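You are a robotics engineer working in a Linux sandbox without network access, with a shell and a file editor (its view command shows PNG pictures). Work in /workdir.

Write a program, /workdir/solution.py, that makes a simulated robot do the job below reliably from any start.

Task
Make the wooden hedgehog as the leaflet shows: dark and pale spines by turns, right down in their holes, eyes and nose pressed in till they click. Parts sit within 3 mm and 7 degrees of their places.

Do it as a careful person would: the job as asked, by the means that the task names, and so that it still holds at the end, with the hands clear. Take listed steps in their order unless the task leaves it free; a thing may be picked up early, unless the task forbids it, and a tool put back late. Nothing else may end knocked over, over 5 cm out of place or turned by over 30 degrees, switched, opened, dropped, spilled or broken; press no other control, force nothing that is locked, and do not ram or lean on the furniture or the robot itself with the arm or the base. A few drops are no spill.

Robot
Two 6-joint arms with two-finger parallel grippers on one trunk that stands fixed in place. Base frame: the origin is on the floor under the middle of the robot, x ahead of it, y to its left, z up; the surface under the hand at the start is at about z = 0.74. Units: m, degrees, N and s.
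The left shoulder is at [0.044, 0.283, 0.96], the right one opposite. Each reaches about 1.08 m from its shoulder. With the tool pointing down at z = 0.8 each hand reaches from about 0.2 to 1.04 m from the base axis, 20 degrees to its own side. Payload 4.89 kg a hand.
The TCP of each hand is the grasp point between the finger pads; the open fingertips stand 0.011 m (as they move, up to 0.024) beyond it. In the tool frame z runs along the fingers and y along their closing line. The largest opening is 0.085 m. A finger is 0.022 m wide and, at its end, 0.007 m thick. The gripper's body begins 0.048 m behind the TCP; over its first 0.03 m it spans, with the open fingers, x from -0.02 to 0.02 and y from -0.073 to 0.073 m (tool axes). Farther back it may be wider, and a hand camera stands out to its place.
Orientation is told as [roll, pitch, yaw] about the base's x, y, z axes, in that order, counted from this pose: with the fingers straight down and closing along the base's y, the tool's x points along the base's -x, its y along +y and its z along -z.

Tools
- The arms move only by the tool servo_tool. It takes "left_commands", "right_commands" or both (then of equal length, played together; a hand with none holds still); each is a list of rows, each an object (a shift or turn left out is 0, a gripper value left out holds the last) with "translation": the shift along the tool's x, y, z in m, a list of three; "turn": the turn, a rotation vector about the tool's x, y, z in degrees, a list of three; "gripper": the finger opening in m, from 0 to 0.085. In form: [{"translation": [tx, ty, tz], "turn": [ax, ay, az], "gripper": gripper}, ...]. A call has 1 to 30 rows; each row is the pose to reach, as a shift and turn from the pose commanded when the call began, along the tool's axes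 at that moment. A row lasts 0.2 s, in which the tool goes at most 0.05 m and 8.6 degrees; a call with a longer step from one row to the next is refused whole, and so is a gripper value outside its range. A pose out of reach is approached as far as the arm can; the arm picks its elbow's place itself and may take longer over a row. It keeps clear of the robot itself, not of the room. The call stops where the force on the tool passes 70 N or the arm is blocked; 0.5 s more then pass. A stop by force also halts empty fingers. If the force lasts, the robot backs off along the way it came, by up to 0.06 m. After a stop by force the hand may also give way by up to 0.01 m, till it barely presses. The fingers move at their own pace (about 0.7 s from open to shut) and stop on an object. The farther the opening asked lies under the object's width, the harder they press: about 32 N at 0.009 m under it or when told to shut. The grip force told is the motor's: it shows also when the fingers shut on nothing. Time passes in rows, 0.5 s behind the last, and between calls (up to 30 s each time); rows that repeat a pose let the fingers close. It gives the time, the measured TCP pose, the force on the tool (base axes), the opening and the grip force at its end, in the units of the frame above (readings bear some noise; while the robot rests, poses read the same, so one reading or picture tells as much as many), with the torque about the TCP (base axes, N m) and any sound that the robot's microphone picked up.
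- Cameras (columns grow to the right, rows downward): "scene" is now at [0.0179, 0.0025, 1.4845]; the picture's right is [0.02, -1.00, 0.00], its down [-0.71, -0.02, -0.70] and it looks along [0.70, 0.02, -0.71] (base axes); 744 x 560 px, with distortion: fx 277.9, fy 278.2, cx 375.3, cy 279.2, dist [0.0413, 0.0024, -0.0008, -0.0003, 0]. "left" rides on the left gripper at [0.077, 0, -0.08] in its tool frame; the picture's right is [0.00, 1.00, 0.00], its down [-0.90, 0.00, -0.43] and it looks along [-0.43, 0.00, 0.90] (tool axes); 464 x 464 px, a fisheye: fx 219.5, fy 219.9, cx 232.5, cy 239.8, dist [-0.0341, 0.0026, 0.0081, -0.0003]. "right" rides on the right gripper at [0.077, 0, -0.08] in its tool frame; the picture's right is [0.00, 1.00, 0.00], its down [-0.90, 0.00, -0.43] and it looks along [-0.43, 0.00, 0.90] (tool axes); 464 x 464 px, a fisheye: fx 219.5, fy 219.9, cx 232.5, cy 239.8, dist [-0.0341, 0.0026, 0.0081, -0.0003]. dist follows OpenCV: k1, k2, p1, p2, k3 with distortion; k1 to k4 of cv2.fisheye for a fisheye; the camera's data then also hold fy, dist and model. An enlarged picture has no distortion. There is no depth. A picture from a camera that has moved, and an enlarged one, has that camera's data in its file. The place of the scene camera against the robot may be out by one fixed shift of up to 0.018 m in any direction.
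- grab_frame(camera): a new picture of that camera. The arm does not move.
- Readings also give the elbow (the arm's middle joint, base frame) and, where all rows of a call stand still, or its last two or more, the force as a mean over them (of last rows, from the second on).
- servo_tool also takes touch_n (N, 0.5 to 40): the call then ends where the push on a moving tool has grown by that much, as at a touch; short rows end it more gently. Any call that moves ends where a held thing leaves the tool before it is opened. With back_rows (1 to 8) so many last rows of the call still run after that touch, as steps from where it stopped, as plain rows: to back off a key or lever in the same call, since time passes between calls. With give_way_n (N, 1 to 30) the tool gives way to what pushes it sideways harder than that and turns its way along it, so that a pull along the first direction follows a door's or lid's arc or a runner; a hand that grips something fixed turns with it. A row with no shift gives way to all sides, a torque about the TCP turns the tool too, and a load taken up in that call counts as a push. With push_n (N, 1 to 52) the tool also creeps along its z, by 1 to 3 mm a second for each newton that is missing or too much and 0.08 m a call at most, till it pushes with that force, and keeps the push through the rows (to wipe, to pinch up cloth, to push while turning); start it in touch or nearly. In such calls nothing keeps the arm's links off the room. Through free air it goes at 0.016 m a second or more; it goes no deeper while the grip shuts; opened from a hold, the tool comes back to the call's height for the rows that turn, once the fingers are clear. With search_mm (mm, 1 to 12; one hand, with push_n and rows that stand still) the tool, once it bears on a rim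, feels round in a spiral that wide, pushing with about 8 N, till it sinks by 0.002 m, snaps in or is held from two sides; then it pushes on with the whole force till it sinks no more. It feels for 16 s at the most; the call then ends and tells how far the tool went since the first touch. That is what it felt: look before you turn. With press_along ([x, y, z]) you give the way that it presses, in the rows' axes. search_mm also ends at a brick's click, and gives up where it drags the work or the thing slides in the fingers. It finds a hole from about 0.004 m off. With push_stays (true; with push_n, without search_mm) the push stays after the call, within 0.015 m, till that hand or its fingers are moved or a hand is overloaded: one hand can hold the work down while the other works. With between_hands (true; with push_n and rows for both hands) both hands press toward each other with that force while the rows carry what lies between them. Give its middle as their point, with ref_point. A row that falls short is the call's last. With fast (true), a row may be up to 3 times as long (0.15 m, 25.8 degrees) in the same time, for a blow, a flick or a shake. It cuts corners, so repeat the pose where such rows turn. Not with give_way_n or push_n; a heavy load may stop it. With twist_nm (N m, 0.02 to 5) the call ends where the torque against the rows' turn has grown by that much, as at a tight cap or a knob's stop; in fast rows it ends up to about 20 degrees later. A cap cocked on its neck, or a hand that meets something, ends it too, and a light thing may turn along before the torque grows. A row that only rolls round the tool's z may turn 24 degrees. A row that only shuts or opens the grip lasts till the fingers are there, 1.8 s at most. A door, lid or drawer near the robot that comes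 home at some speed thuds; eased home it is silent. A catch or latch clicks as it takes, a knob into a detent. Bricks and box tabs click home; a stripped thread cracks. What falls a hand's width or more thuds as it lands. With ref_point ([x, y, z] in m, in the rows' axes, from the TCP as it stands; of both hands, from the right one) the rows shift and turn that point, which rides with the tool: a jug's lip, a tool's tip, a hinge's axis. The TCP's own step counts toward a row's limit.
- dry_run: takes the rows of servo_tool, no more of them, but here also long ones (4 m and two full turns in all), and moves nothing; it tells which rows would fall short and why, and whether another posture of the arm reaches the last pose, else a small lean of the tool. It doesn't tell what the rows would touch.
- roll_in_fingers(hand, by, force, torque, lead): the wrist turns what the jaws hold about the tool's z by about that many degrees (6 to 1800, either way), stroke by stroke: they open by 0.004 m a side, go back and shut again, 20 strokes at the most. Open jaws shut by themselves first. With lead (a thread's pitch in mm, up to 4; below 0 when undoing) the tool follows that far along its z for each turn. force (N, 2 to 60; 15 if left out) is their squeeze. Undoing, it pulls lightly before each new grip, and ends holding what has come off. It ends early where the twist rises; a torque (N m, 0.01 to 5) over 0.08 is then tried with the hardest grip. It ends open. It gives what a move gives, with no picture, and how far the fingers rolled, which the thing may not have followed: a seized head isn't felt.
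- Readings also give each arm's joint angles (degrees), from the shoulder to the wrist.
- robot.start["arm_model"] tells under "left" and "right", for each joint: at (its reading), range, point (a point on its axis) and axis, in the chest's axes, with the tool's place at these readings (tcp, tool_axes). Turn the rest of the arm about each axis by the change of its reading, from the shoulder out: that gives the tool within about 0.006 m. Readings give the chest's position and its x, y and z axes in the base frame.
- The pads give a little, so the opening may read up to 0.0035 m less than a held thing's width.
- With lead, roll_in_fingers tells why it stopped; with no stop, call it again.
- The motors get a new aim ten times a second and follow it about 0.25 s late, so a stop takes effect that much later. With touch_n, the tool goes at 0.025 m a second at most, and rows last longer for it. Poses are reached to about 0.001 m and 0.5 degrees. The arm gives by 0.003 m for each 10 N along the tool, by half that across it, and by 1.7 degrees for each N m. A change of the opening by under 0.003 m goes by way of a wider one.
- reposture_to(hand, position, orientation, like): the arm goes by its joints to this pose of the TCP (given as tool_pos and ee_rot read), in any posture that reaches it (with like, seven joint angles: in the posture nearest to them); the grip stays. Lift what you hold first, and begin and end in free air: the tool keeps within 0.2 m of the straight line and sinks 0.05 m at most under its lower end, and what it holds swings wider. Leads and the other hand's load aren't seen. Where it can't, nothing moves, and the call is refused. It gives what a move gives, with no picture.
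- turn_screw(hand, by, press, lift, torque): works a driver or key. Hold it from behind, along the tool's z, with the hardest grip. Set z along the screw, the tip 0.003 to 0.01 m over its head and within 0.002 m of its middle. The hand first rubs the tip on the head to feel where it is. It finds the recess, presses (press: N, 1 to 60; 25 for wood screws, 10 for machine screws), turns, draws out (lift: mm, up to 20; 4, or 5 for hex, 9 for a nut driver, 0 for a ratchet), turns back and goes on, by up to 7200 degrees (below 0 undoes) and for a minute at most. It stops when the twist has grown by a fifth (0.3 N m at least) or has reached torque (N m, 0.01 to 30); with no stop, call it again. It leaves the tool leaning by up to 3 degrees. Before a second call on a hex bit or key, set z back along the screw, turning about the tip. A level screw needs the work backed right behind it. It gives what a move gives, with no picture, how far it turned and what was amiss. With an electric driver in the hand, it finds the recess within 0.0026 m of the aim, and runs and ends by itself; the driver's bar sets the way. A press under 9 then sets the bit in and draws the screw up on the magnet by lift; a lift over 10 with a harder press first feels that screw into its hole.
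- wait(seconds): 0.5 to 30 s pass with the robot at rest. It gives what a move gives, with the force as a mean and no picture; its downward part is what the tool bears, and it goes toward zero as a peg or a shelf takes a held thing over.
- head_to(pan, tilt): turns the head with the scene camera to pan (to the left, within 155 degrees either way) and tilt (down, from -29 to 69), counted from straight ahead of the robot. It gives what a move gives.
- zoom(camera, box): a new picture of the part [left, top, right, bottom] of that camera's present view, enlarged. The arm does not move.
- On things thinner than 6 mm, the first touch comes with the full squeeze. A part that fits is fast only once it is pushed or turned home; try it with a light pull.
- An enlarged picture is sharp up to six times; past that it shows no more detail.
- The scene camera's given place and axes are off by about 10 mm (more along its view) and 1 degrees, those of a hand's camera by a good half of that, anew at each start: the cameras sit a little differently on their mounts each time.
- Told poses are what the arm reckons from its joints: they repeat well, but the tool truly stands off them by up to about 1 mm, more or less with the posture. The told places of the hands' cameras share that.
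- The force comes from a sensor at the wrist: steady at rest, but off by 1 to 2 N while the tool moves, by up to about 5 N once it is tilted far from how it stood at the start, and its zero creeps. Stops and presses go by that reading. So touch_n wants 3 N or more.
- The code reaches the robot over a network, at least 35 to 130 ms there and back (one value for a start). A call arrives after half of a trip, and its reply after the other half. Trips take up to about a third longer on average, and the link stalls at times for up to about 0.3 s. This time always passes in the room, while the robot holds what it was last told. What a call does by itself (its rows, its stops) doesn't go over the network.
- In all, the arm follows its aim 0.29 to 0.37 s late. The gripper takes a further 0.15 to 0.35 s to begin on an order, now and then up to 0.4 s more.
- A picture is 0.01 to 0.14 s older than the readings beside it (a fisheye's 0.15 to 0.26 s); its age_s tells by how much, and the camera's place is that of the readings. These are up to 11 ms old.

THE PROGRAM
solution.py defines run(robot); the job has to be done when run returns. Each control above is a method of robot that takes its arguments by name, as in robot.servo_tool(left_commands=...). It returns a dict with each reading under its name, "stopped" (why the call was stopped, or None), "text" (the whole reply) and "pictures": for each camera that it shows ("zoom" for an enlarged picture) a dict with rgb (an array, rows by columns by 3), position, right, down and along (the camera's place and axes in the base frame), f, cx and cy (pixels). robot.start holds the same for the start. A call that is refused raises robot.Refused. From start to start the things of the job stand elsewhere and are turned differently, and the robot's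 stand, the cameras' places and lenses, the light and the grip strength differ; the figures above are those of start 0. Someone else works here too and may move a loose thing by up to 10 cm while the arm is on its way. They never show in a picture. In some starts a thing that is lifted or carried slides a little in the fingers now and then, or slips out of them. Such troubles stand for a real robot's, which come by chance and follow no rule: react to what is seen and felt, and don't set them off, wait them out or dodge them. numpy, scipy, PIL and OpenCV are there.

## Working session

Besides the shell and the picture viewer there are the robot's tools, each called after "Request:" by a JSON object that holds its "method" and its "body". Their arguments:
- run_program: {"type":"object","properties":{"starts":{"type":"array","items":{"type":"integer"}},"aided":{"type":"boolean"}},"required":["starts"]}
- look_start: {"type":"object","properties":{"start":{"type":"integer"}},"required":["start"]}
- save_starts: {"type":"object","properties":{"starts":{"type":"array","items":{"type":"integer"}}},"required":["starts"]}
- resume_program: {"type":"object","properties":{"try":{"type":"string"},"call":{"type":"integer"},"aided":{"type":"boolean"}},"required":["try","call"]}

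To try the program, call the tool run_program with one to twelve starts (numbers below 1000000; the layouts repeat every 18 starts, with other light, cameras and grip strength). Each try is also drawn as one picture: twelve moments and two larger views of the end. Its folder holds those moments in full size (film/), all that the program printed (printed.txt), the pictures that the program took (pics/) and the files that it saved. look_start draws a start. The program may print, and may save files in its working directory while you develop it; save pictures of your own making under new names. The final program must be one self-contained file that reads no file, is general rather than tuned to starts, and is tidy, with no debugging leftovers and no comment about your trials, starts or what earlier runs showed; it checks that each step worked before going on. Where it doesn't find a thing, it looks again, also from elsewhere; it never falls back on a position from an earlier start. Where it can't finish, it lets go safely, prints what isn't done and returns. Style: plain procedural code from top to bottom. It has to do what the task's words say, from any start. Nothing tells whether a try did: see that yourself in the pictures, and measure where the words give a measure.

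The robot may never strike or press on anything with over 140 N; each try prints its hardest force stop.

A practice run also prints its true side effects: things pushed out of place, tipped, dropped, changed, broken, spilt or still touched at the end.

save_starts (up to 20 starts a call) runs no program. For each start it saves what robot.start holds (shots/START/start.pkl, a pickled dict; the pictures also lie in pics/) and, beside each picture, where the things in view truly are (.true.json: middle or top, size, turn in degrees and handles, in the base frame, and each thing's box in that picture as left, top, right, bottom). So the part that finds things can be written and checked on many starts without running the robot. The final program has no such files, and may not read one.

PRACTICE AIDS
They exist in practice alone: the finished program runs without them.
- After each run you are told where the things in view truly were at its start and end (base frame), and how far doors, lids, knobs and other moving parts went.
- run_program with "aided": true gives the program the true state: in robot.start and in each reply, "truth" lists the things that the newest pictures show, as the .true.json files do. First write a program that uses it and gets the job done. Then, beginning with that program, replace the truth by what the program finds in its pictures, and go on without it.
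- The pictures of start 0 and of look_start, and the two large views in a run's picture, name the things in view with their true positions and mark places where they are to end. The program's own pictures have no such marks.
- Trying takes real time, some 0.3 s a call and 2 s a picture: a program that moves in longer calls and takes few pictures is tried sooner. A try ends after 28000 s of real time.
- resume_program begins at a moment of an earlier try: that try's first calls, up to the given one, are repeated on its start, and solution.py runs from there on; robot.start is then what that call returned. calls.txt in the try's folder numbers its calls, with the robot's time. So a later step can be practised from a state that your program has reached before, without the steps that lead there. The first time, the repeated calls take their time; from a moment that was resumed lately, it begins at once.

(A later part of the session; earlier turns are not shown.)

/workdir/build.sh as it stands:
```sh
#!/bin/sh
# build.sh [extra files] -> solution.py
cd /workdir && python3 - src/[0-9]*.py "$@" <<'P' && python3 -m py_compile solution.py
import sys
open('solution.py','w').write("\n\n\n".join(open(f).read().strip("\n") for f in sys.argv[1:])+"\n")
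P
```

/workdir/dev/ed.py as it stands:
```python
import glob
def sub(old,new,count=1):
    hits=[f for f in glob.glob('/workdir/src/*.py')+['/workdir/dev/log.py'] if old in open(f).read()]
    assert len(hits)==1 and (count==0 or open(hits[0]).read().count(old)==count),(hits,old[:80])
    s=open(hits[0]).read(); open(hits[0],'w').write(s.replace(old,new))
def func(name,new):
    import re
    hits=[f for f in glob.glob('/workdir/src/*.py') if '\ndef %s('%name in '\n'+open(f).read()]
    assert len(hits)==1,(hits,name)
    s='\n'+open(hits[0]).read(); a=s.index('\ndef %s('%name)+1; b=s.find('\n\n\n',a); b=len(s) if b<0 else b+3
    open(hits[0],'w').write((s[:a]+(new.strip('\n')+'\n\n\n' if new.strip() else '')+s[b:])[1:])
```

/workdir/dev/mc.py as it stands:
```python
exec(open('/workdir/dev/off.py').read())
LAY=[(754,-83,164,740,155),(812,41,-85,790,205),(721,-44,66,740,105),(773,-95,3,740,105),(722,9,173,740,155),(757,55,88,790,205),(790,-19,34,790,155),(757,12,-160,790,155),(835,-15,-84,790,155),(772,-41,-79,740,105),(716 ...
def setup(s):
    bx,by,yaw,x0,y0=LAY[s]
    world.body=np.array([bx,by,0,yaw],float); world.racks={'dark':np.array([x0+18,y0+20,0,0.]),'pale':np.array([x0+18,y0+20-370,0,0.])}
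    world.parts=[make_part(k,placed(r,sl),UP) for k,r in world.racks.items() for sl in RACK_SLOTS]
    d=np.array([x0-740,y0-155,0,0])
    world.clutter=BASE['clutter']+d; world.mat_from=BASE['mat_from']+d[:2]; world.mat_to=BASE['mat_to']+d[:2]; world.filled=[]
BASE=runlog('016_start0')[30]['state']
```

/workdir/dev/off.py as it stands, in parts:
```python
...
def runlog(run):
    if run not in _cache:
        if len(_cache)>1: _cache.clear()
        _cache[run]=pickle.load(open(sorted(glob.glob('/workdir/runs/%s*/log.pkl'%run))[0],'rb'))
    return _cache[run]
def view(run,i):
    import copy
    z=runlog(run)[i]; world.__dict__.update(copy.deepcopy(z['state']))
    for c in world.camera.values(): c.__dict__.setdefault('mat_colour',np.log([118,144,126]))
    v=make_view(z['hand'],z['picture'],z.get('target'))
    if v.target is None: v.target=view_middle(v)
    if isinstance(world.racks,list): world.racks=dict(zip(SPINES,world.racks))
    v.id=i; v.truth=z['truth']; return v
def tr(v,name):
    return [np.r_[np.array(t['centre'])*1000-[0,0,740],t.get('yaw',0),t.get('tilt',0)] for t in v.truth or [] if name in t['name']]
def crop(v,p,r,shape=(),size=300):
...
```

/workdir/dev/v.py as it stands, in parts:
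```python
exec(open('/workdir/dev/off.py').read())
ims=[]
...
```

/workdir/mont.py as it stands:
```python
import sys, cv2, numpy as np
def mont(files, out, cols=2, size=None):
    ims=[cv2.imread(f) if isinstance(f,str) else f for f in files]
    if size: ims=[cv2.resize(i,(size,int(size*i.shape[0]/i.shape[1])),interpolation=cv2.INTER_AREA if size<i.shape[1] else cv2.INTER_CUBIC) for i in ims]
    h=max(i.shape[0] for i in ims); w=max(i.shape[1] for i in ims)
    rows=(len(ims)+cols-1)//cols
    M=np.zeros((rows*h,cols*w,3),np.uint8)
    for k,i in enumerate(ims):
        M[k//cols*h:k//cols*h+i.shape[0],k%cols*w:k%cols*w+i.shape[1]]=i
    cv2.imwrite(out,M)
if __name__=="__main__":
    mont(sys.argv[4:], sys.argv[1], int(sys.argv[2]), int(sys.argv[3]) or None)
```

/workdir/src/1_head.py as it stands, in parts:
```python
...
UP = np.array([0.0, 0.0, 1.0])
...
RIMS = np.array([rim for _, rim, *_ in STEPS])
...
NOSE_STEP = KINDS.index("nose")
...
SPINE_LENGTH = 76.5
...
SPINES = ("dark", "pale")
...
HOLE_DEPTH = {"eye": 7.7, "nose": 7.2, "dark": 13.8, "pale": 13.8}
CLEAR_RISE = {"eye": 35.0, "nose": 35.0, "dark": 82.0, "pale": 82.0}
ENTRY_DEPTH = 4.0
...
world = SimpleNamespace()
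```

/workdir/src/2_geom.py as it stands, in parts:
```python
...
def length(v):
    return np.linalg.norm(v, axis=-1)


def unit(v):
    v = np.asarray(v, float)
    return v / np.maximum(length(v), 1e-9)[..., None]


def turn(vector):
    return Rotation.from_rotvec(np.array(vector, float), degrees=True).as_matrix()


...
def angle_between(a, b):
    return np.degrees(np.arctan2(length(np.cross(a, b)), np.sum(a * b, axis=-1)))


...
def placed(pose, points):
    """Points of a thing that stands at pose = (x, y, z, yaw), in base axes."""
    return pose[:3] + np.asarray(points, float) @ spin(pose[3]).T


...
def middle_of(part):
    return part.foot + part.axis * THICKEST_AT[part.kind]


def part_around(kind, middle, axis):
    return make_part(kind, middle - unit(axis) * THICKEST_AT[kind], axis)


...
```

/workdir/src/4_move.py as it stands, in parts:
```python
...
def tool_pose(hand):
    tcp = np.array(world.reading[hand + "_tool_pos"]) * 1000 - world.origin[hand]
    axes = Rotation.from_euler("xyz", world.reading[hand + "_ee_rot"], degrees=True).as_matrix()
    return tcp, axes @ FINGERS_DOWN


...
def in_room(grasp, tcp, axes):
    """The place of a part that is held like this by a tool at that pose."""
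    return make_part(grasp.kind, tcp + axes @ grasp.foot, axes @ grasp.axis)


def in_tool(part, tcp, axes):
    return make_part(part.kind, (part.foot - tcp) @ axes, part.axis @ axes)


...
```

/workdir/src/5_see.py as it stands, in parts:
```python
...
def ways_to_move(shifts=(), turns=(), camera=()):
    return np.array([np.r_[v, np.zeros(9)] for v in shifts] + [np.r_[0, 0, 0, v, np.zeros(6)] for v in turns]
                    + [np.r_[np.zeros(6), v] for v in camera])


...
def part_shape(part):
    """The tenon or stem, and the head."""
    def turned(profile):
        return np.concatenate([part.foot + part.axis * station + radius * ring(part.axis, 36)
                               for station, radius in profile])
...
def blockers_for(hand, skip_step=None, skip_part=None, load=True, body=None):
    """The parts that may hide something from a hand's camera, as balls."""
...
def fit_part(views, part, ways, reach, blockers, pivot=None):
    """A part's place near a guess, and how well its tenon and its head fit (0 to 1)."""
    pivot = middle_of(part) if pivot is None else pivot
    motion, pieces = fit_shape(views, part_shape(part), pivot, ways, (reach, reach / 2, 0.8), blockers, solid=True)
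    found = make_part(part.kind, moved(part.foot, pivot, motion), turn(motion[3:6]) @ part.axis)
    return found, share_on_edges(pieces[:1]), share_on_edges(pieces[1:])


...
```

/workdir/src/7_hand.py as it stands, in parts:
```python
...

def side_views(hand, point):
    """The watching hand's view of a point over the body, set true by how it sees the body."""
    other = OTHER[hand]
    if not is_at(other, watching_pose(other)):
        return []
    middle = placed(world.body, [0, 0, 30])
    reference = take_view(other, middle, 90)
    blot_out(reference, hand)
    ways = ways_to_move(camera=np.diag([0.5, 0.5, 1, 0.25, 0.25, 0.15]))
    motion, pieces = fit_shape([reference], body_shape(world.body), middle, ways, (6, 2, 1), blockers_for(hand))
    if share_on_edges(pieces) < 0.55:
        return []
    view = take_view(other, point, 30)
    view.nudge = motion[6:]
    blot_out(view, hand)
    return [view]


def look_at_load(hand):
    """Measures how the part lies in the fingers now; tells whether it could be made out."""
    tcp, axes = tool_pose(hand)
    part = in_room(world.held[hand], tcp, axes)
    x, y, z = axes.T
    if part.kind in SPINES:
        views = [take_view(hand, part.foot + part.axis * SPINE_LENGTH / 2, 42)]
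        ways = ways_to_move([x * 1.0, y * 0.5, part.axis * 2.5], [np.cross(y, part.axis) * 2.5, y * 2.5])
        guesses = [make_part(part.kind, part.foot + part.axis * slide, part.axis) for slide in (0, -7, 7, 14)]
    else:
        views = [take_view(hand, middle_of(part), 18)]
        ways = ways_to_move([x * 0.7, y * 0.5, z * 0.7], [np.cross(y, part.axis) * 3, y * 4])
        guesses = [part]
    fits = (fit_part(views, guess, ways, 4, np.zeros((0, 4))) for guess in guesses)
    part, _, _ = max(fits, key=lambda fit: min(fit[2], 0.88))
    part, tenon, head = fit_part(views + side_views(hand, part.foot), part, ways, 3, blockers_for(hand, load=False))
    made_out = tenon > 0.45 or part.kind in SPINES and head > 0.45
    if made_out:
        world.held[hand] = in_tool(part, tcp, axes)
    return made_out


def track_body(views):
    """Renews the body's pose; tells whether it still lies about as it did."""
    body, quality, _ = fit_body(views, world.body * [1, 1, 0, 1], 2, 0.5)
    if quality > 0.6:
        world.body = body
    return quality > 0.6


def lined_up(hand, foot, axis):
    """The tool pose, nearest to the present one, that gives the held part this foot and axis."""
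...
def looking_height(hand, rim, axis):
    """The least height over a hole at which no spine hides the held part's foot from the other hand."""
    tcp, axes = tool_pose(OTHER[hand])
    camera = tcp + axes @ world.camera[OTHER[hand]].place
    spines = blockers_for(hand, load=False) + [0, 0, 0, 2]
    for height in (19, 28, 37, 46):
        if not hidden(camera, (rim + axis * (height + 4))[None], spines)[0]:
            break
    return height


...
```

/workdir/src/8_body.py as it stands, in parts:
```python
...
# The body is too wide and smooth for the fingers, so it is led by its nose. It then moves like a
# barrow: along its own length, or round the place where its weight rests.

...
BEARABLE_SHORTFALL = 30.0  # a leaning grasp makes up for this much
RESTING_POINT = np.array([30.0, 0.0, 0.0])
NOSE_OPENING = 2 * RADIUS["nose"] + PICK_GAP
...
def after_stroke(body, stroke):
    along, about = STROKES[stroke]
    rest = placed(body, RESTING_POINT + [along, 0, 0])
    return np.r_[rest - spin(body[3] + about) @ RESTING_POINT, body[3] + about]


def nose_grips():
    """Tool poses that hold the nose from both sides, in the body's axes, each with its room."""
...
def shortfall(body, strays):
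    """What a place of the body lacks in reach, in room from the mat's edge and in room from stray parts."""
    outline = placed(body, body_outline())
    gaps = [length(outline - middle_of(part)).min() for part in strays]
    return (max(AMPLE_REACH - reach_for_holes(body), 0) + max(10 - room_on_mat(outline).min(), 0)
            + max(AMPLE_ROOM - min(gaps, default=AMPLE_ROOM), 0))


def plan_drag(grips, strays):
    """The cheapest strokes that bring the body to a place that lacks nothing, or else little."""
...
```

```bash
cd /workdir && cat > /tmp/e.py <<'E'
exec(open('/workdir/dev/ed.py').read())
func('look_at_load','''def look_at_load(hand):
    """Measures how the part lies in the fingers now; tells whether it could be made out.

    Where it does not fit well as it was thought to lie, it is tried slid along and turned."""
    tcp, axes = tool_pose(hand)
    part = in_room(world.held[hand], tcp, axes)
    x, y, z = axes.T
    if part.kind in SPINES:
        views = [take_view(hand, part.foot + part.axis * SPINE_LENGTH / 2, 42)]
        ways = ways_to_move([x * 1.0, y * 0.5, part.axis * 2.5], [np.cross(y, part.axis) * 2.5, y * 2.5])
        slips = [(0, 0), (-6, 0), (6, 0), (13, 0), (0, -7), (0, 7), (0, -14), (0, 14)]
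    else:
        views = [take_view(hand, middle_of(part), 18)]
        ways = ways_to_move([x * 0.7, y * 0.5, z * 0.7], [np.cross(y, part.axis) * 3, y * 4])
        slips = [(0, 0)]
    views += side_views(hand, part.foot)
    blockers = blockers_for(hand, load=False)
    fits = []
    for slide, tilt in slips:
        guess = part_around(part.kind, middle_of(part) + part.axis * slide, turn(y * tilt) @ part.axis)
        for reach in (4, 3):
            guess, tenon, head = fit_part(views, guess, ways, reach, blockers)
        fits.append((tenon + head - (abs(slide) + abs(tilt)) / 150, guess, tenon, head))
        if min(tenon, head) > 0.85:
            break
    _, part, tenon, head = max(fits, key=lambda fit: fit[0])
    made_out = tenon > 0.45 or part.kind in SPINES and head > 0.45
    if made_out:
        world.held[hand] = in_tool(part, tcp, axes)
    return made_out
''')
sub('for height in (19, 28, 37, 46):','for height in range(19, CLEAR_RISE[world.held[hand].kind] - 10, 9):')
sub('''CLEAR_RISE = {"eye": 35.0, "nose": 35.0, "dark": 82.0, "pale": 82.0}''','''CLEAR_RISE = {"eye": 35, "nose": 35, "dark": 82, "pale": 82}''')
E
python3 /tmp/e.py && cat > /tmp/ll.py <<'E'
exec(open('/workdir/dev/off.py').read())
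import copy
new=look_at_load
s=open('/tmp/src_023/7_hand.py').read(); a=s.index('def look_at_load'); exec(s[a:s.index('\n\n\n',a)]); old=look_at_load
errs={True:[],False:[]}
for run in sorted(os.listdir('/workdir/runs'))[int(sys.argv[1])::2]:
    if not run.startswith(('023',)): continue
    L=runlog(run)
    for i,z in enumerate(L):
        if z['tag']!='look_at_load': continue
        hand=z['hand']
        q=[view(run,j) for j in (i+2,i+1,i) if j==i or L[i+1]['tag']=='side_views' and L[j]['tag']=='side_views']
        take_view=lambda *a: Q.pop()
        held=copy.deepcopy(world.held[hand]); part=in_room(held,*tool_pose(hand)); ax=tool_pose(hand)[1]
        T=min(tr(q[-1],{'dark':'walnut','pale':'maple'}.get(part.kind,part.kind)),key=lambda t:length(t[:3]-middle_of(part)))
        ps=[part]
        for fn in (old,new):
            Q=list(q); world.held[hand]=copy.deepcopy(held); ok=fn(hand); ps.append(in_room(world.held[hand],*tool_pose(hand)))
        e=[angle_between(p.axis,UP)-T[4] for p in ps]; d=[length(p.foot+p.axis*{"eye": 10, "nose": 12.5}.get(part.kind, 38.25)-T[:3]) for p in ps]; errs[part.kind in SPINES].append(e+d)
        if abs(e[2])>3 or d[2]>2.5 or not ok: print(run,i,part.kind,len(q),ok,'tilt',np.array(e),'pos',np.array(d),flush=True)
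for k,e in errs.items(): print(k,len(e),np.sqrt((np.array(e)**2).mean(0)))
E
(timeout 550 python3 /tmp/ll.py 0 > /tmp/o1 2>&1 & timeout 550 python3 /tmp/ll.py 1 > /tmp/o2 2>&1; wait); cat /tmp/o1 /tmp/o2
```

```text
023_start115 138 pale 3 True tilt [-0.55 -2.67 -3.53] pos [1.33 1.32 1.72]
023_start117 109 dark 3 True tilt [-0.5  -1.17 -1.28] pos [0.61 2.46 2.62]
023_start119 64 dark 3 True tilt [0.71 1.79 1.96] pos [1.16 2.42 2.54]
023_start119 127 pale 3 True tilt [ 0.33 -0.86 -0.91] pos [0.56 2.47 2.54]
023_start122 98 pale 3 True tilt [0.8  1.66 1.76] pos [1.39 2.34 2.55]
True 77 [0.87 0.97 1.1  1.84 2.19 1.57]
False 17 [3.26 1.22 1.27 1.28 1.21 1.23]
023_start114 40 nose 3 True tilt [0.14 3.04 3.16] pos [1.22 1.98 1.98]
023_start125 81 pale 3 True tilt [ 2.14 -0.25  1.47] pos [1.13 1.26 4.04]
True 82 [2.28 2.14 0.95 1.33 1.54 1.44]
False 20 [1.35 1.48 1.33 1.02 1.48 1.28]
```

```bash
cd /workdir && cat > /tmp/a.py <<'E'
exec(open('/workdir/dev/off.py').read())
ims=[]
for run,i in (('023_start125',81),('023_start115',138),('023_start125',151)):
    q=[view(run,j) for j in (i+2,i+1,i)]; Q=list(q); take_view=lambda *a: Q.pop(); hand=q[-1].hand
    prior=in_room(world.held[hand],*tool_pose(hand))
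    look_at_load(hand); p=in_room(world.held[hand],*tool_pose(hand)); print(in_tool(p,*tool_pose(hand)),in_tool(prior,*tool_pose(hand)))
    ims+=[crop(q[2],p.foot+p.axis*42,48,part_shape(p),400),crop(q[0],p.foot+p.axis*30,50,part_shape(p),400)]
cv2.imwrite('/tmp/m.png',np.vstack([np.hstack(ims[0::2]),np.hstack(ims[1::2])]))
E
python3 /tmp/a.py
```

```text
namespace(kind='pale', foot=array([ 0.3 ,  0.51, 53.91]), axis=array([-0.03,  0.03, -1.  ])) namespace(kind='pale', foot=array([-0.07,  0.  , 49.57]), axis=array([-0.01,  0.  , -1.  ]))
namespace(kind='pale', foot=array([ 4.41, -1.28, 51.15]), axis=array([-0.4 ,  0.01, -0.92])) namespace(kind='pale', foot=array([ 4.67,  0.  , 50.4 ]), axis=array([-0.35, -0.  , -0.94]))
namespace(kind='pale', foot=array([-5.88,  0.7 , 50.06]), axis=array([ 0.05, -0.03, -1.  ])) namespace(kind='pale', foot=array([-5.01, -0.  , 49.48]), axis=array([-0.01, -0.  , -1.  ]))
```

View /tmp/m.png

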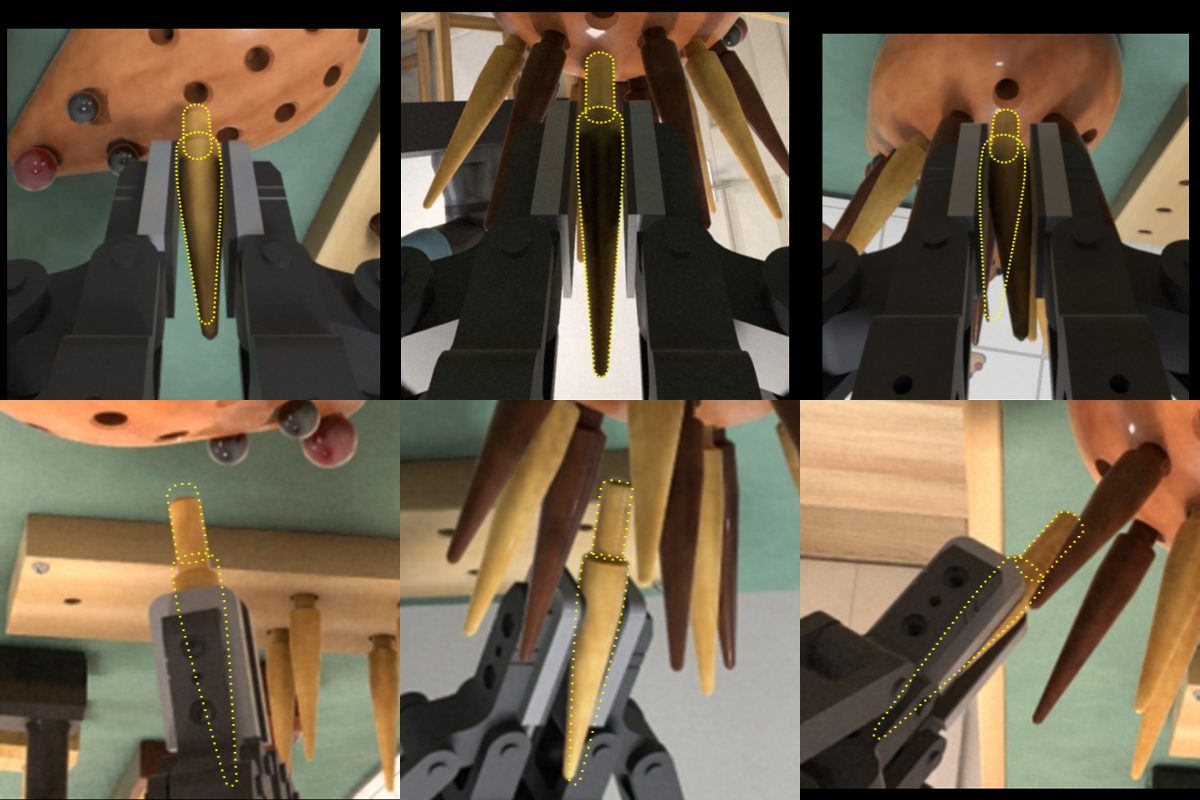

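```bash
cd /workdir && cat > /tmp/e.py <<'E'
exec(open('/workdir/dev/ed.py').read())
sub('''        slips = [(0, 0), (-6, 0), (6, 0), (13, 0), (0, -7), (0, 7), (0, -14), (0, 14)]
''','''        slips = ([(0, across * tilt) for tilt in (0, -4, 4)] + [(slide, y * 0) for slide in (-6, 6, 13)]
                 + [(0, y * tilt) for tilt in (-7, 7, -14, 14)])
''')
sub('''        slips = [(0, 0)]
''','''        slips = [(0, y * 0)]
''')
sub('turn(y * tilt) @ part.axis','turn(tilt) @ part.axis')
sub('(abs(slide) + abs(tilt)) / 150','(abs(slide) + length(tilt)) / 150')
sub('''    x, y, z = axes.T
    if part.kind in SPINES:
''','''    x, y, z = axes.T
    across = np.cross(y, part.axis)
    if part.kind in SPINES:
''')
sub('[np.cross(y, part.axis) * 2.5,','[across * 2.5,')
sub('[np.cross(y, part.axis) * 3,','[across * 3,')
E
python3 /tmp/e.py && (timeout 550 python3 /tmp/ll.py 0 > /tmp/o1 2>&1 & timeout 550 python3 /tmp/ll.py 1 > /tmp/o2 2>&1; wait); cat /tmp/o1 /tmp/o2; cat /tmp/d.py
```

```text
023_start115 138 pale 3 True tilt [-0.55 -2.67 -3.53] pos [1.33 1.32 1.72]
023_start117 109 dark 3 True tilt [-0.5  -1.17 -1.28] pos [0.61 2.46 2.62]
023_start119 64 dark 3 True tilt [0.71 1.79 1.96] pos [1.16 2.42 2.54]
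023_start119 127 pale 3 True tilt [ 0.33 -0.86 -0.91] pos [0.56 2.47 2.54]
True 77 [0.87 0.97 1.08 1.84 2.19 1.56]
False 17 [3.26 1.22 1.27 1.28 1.21 1.23]
023_start114 40 nose 3 True tilt [0.14 3.04 3.16] pos [1.22 1.98 1.98]
True 82 [2.28 2.14 0.94 1.33 1.54 1.38]
False 20 [1.35 1.48 1.33 1.02 1.48 1.28]
exec(open('/workdir/dev/mc.py').read())
from itertools import groupby
def sim(strays):
    r0=shortfall(world.body,strays); out=[]; t=time.time()
    while shortfall(world.body,strays)>BEARABLE_SHORTFALL and len(out)<14:
        st=plan_drag(nose_grips(),strays)
        if not st: break
        k,v=next(groupby(st)); n=min(len(list(v)),4 if k=='back' else 10); out.append(k[0]+str(n))
        for _ in range(n): world.body=after_stroke(world.body,k)
        world.body=world.body+world.chance.normal(0,1,4)*[2,2,0,2]
    print('%.0f'%r0,' '.join(out),world.body.round(),'lack %.0f reach %.0f'%(shortfall(world.body,strays),reach_for_holes(world.body)),'%.1fs'%(time.time()-t))
for s in range(18):
    setup(s); world.filled=[0,1,2]; print(s,end=' '); sim([])
for run,k,t in (('021_start2','dark',528),('021_start15','pale',929)):
    L=runlog(run); i=max(j for j,z in enumerate(L) if z['state']['reading']['time']<=t+.6)
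    vs=[view(run,i-1),view(run,i)]; s,sc=search_spine(vs,k); s=at_rest(s); world.parts.insert(0,s)
    sim([s]); p=plan_toward([s],entry_place(14 if k=='pale' else 5)); print(p and (p.hand,p.grasp,p.merit))
```

```bash
cd /workdir && cat > /tmp/d.py <<'E'
exec(open('/workdir/dev/off.py').read())
import copy
from itertools import groupby
S=pickle.load(open('/tmp/states.pkl','rb'))
RESTING_POINT=np.array([50.,0,0])
def real(body,k,n,L):
    nose=RIMS[NOSE_STEP]*[1,1,0]; m=body; rest=placed(body,[L,0,0]); d=L-nose[0]; a=placed(m,nose)
    for _ in range(n):
        m=after_stroke(m,k); b=placed(m,nose)
        for s in np.linspace(.1,1,10):
            p=a+(b-a)*s; rest=p+unit(rest-p)*d
        a=b
    u=unit(rest-a); return np.r_[a-u*nose[0],np.degrees(np.arctan2(u[1],u[0]))]
def sim(strays):
    r0=shortfall(world.body,strays); out=[]; t=time.time()
    while shortfall(world.body,strays)>BEARABLE_SHORTFALL and len(out)<14:
        st=plan_drag(nose_grips(),strays)
        if not st: break
        k,v=next(groupby(st)); n=min(len(list(v)),4 if k=='back' else 10)
        world.body=real(world.body,k,n,40 if len(out)<2 else 54)+world.chance.normal(0,1,4)*[1,1,0,1]
        out.append(k[0]+str(n)+':%.0f'%shortfall(world.body,strays))
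    print('%.0f'%r0,' '.join(out),world.body.round(),'%.0fs'%(time.time()-t),flush=True)
for s in sorted(S)[int(sys.argv[1])::2]:
    world.__dict__.update(copy.deepcopy(S[s])); world.parts=[p for p in world.parts if p.kind in SPINES]; world.filled=[0,1,2]
    if s==3: print([round(shortfall(np.array([x,y,0,a]),[])) for x,y,a in ((744.6,-138.1,165), (734.9,-102.8,205), (763.6,-89.8,205), (738,-141.5,149), (741,-106.7,186), (795,-103,185))])
    print(s,end=' '); sim([])
E
(timeout 560 python3 /tmp/d.py 0 > /tmp/o1 2>&1 & timeout 560 python3 /tmp/d.py 1 > /tmp/o2 2>&1; wait); cat /tmp/o1 /tmp/o2
```

```text
0 84 r1:71 b4:26 [709. -67.   0. 154.] 0s
2 126 l10:86 r2:57 b4:12 [739. -15.   0. 153.] 1s
4 14  [721.   8.   0. 173.] 0s
6 190 l10:129 b4:91 l3:93 b4:50 b4:15 [737.  38.   0. 172.] 35s
8 182 l5:216 l1:211 r1:216 a6:145 r10:92 r8:111 b4:68 b4:26 [744. -12.   0. 160.] 62s
10 76 a1:70 r10:59 b4:12 [717. -43.   0. 151.] 4s
12 176 a5:135 l10:57 l3:22 [756. -21.   0. 148.] 6s
14 20  [717.   3.   0. 132.] 0s
16 244 l4:244 r2:220 l2:244 l1:246 r2:233 l1:244 a8:157 l10:85 l3:111 b4:71 b4:37 r3:9 [732. -14.   0. 150.] 99s
1 134 l5:173 a5:149 r10:77 r4:100 r1:99 b4:61 b2:43 l5:14 [ 727.   58.    0. -127.] 57s
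[115, 105, 120, 90, 110, 148]
3 185 a7:120 r10:101 a2:89 r10:101 r2:77 r1:91 b4:47 b4:3 [693. -42.   0. 132.] 21s
5 187 a5:145 l9:84 l1:85 b4:52 b1:44 l4:13 [ 725.   55.    0. -123.] 41s
7 60 r5:24 [757. -24.   0. 148.] 4s
9 147 l4:185 a5:126 l10:101 b1:111 a1:99 l9:77 b4:32 b3:0 [720. -30.   0. 146.] 28s
11 134 a3:98 l10:102 l8:35 b4:0 [724.   8.   0. 156.] 13s
13 202 l5:238 a7:159 r10:151 r7:131 b4:89 r1:102 b4:62 b3:36 l3:10 [742.  -4.   0. 153.] 64s
15 187 a6:133 l10:32 l3:20 [753.  19.   0. 164.] 5s
17 144 a2:158 a1:165 b1:158 r7:136 b4:93 b3:54 r3:78 b4:55 l3:18 [731. -25.   0. 144.] 73s
```

```bash
cd /workdir && sed -i 's/RESTING_POINT = np.array(\[30.0, 0.0, 0.0\])/RESTING_POINT = np.array([50.0, 0.0, 0.0])/; s/or round the place where its weight rests\./or round a point under its hind end./' src/8_body.py && sed -i 's/RESTING_POINT/PIVOT/g' src/8_body.py && sed -i 's/    rest = placed(body, PIVOT/    pivot = placed(body, PIVOT/; s/return np.r_\[rest - spin/return np.r_[pivot - spin/' src/8_body.py && grep -n -i "pivot" src/8_body.py && ./build.sh && python3 dev/lint.py | grep -v Counter && ./build.sh dev/log.py
```

```text
7:PIVOT = np.array([50.0, 0.0, 0.0])
28:    pivot = placed(body, PIVOT + [along, 0, 0])
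29:    return np.r_[pivot - spin(body[3] + about) @ PIVOT, body[3] + about]
75:        key = (*np.rint(placed(body, PIVOT)[:2] / 12), round(wrap(body[3] - world.body[3]) / 10), *strokes[-1:])
no doc begin
no doc run
2000 lines
```

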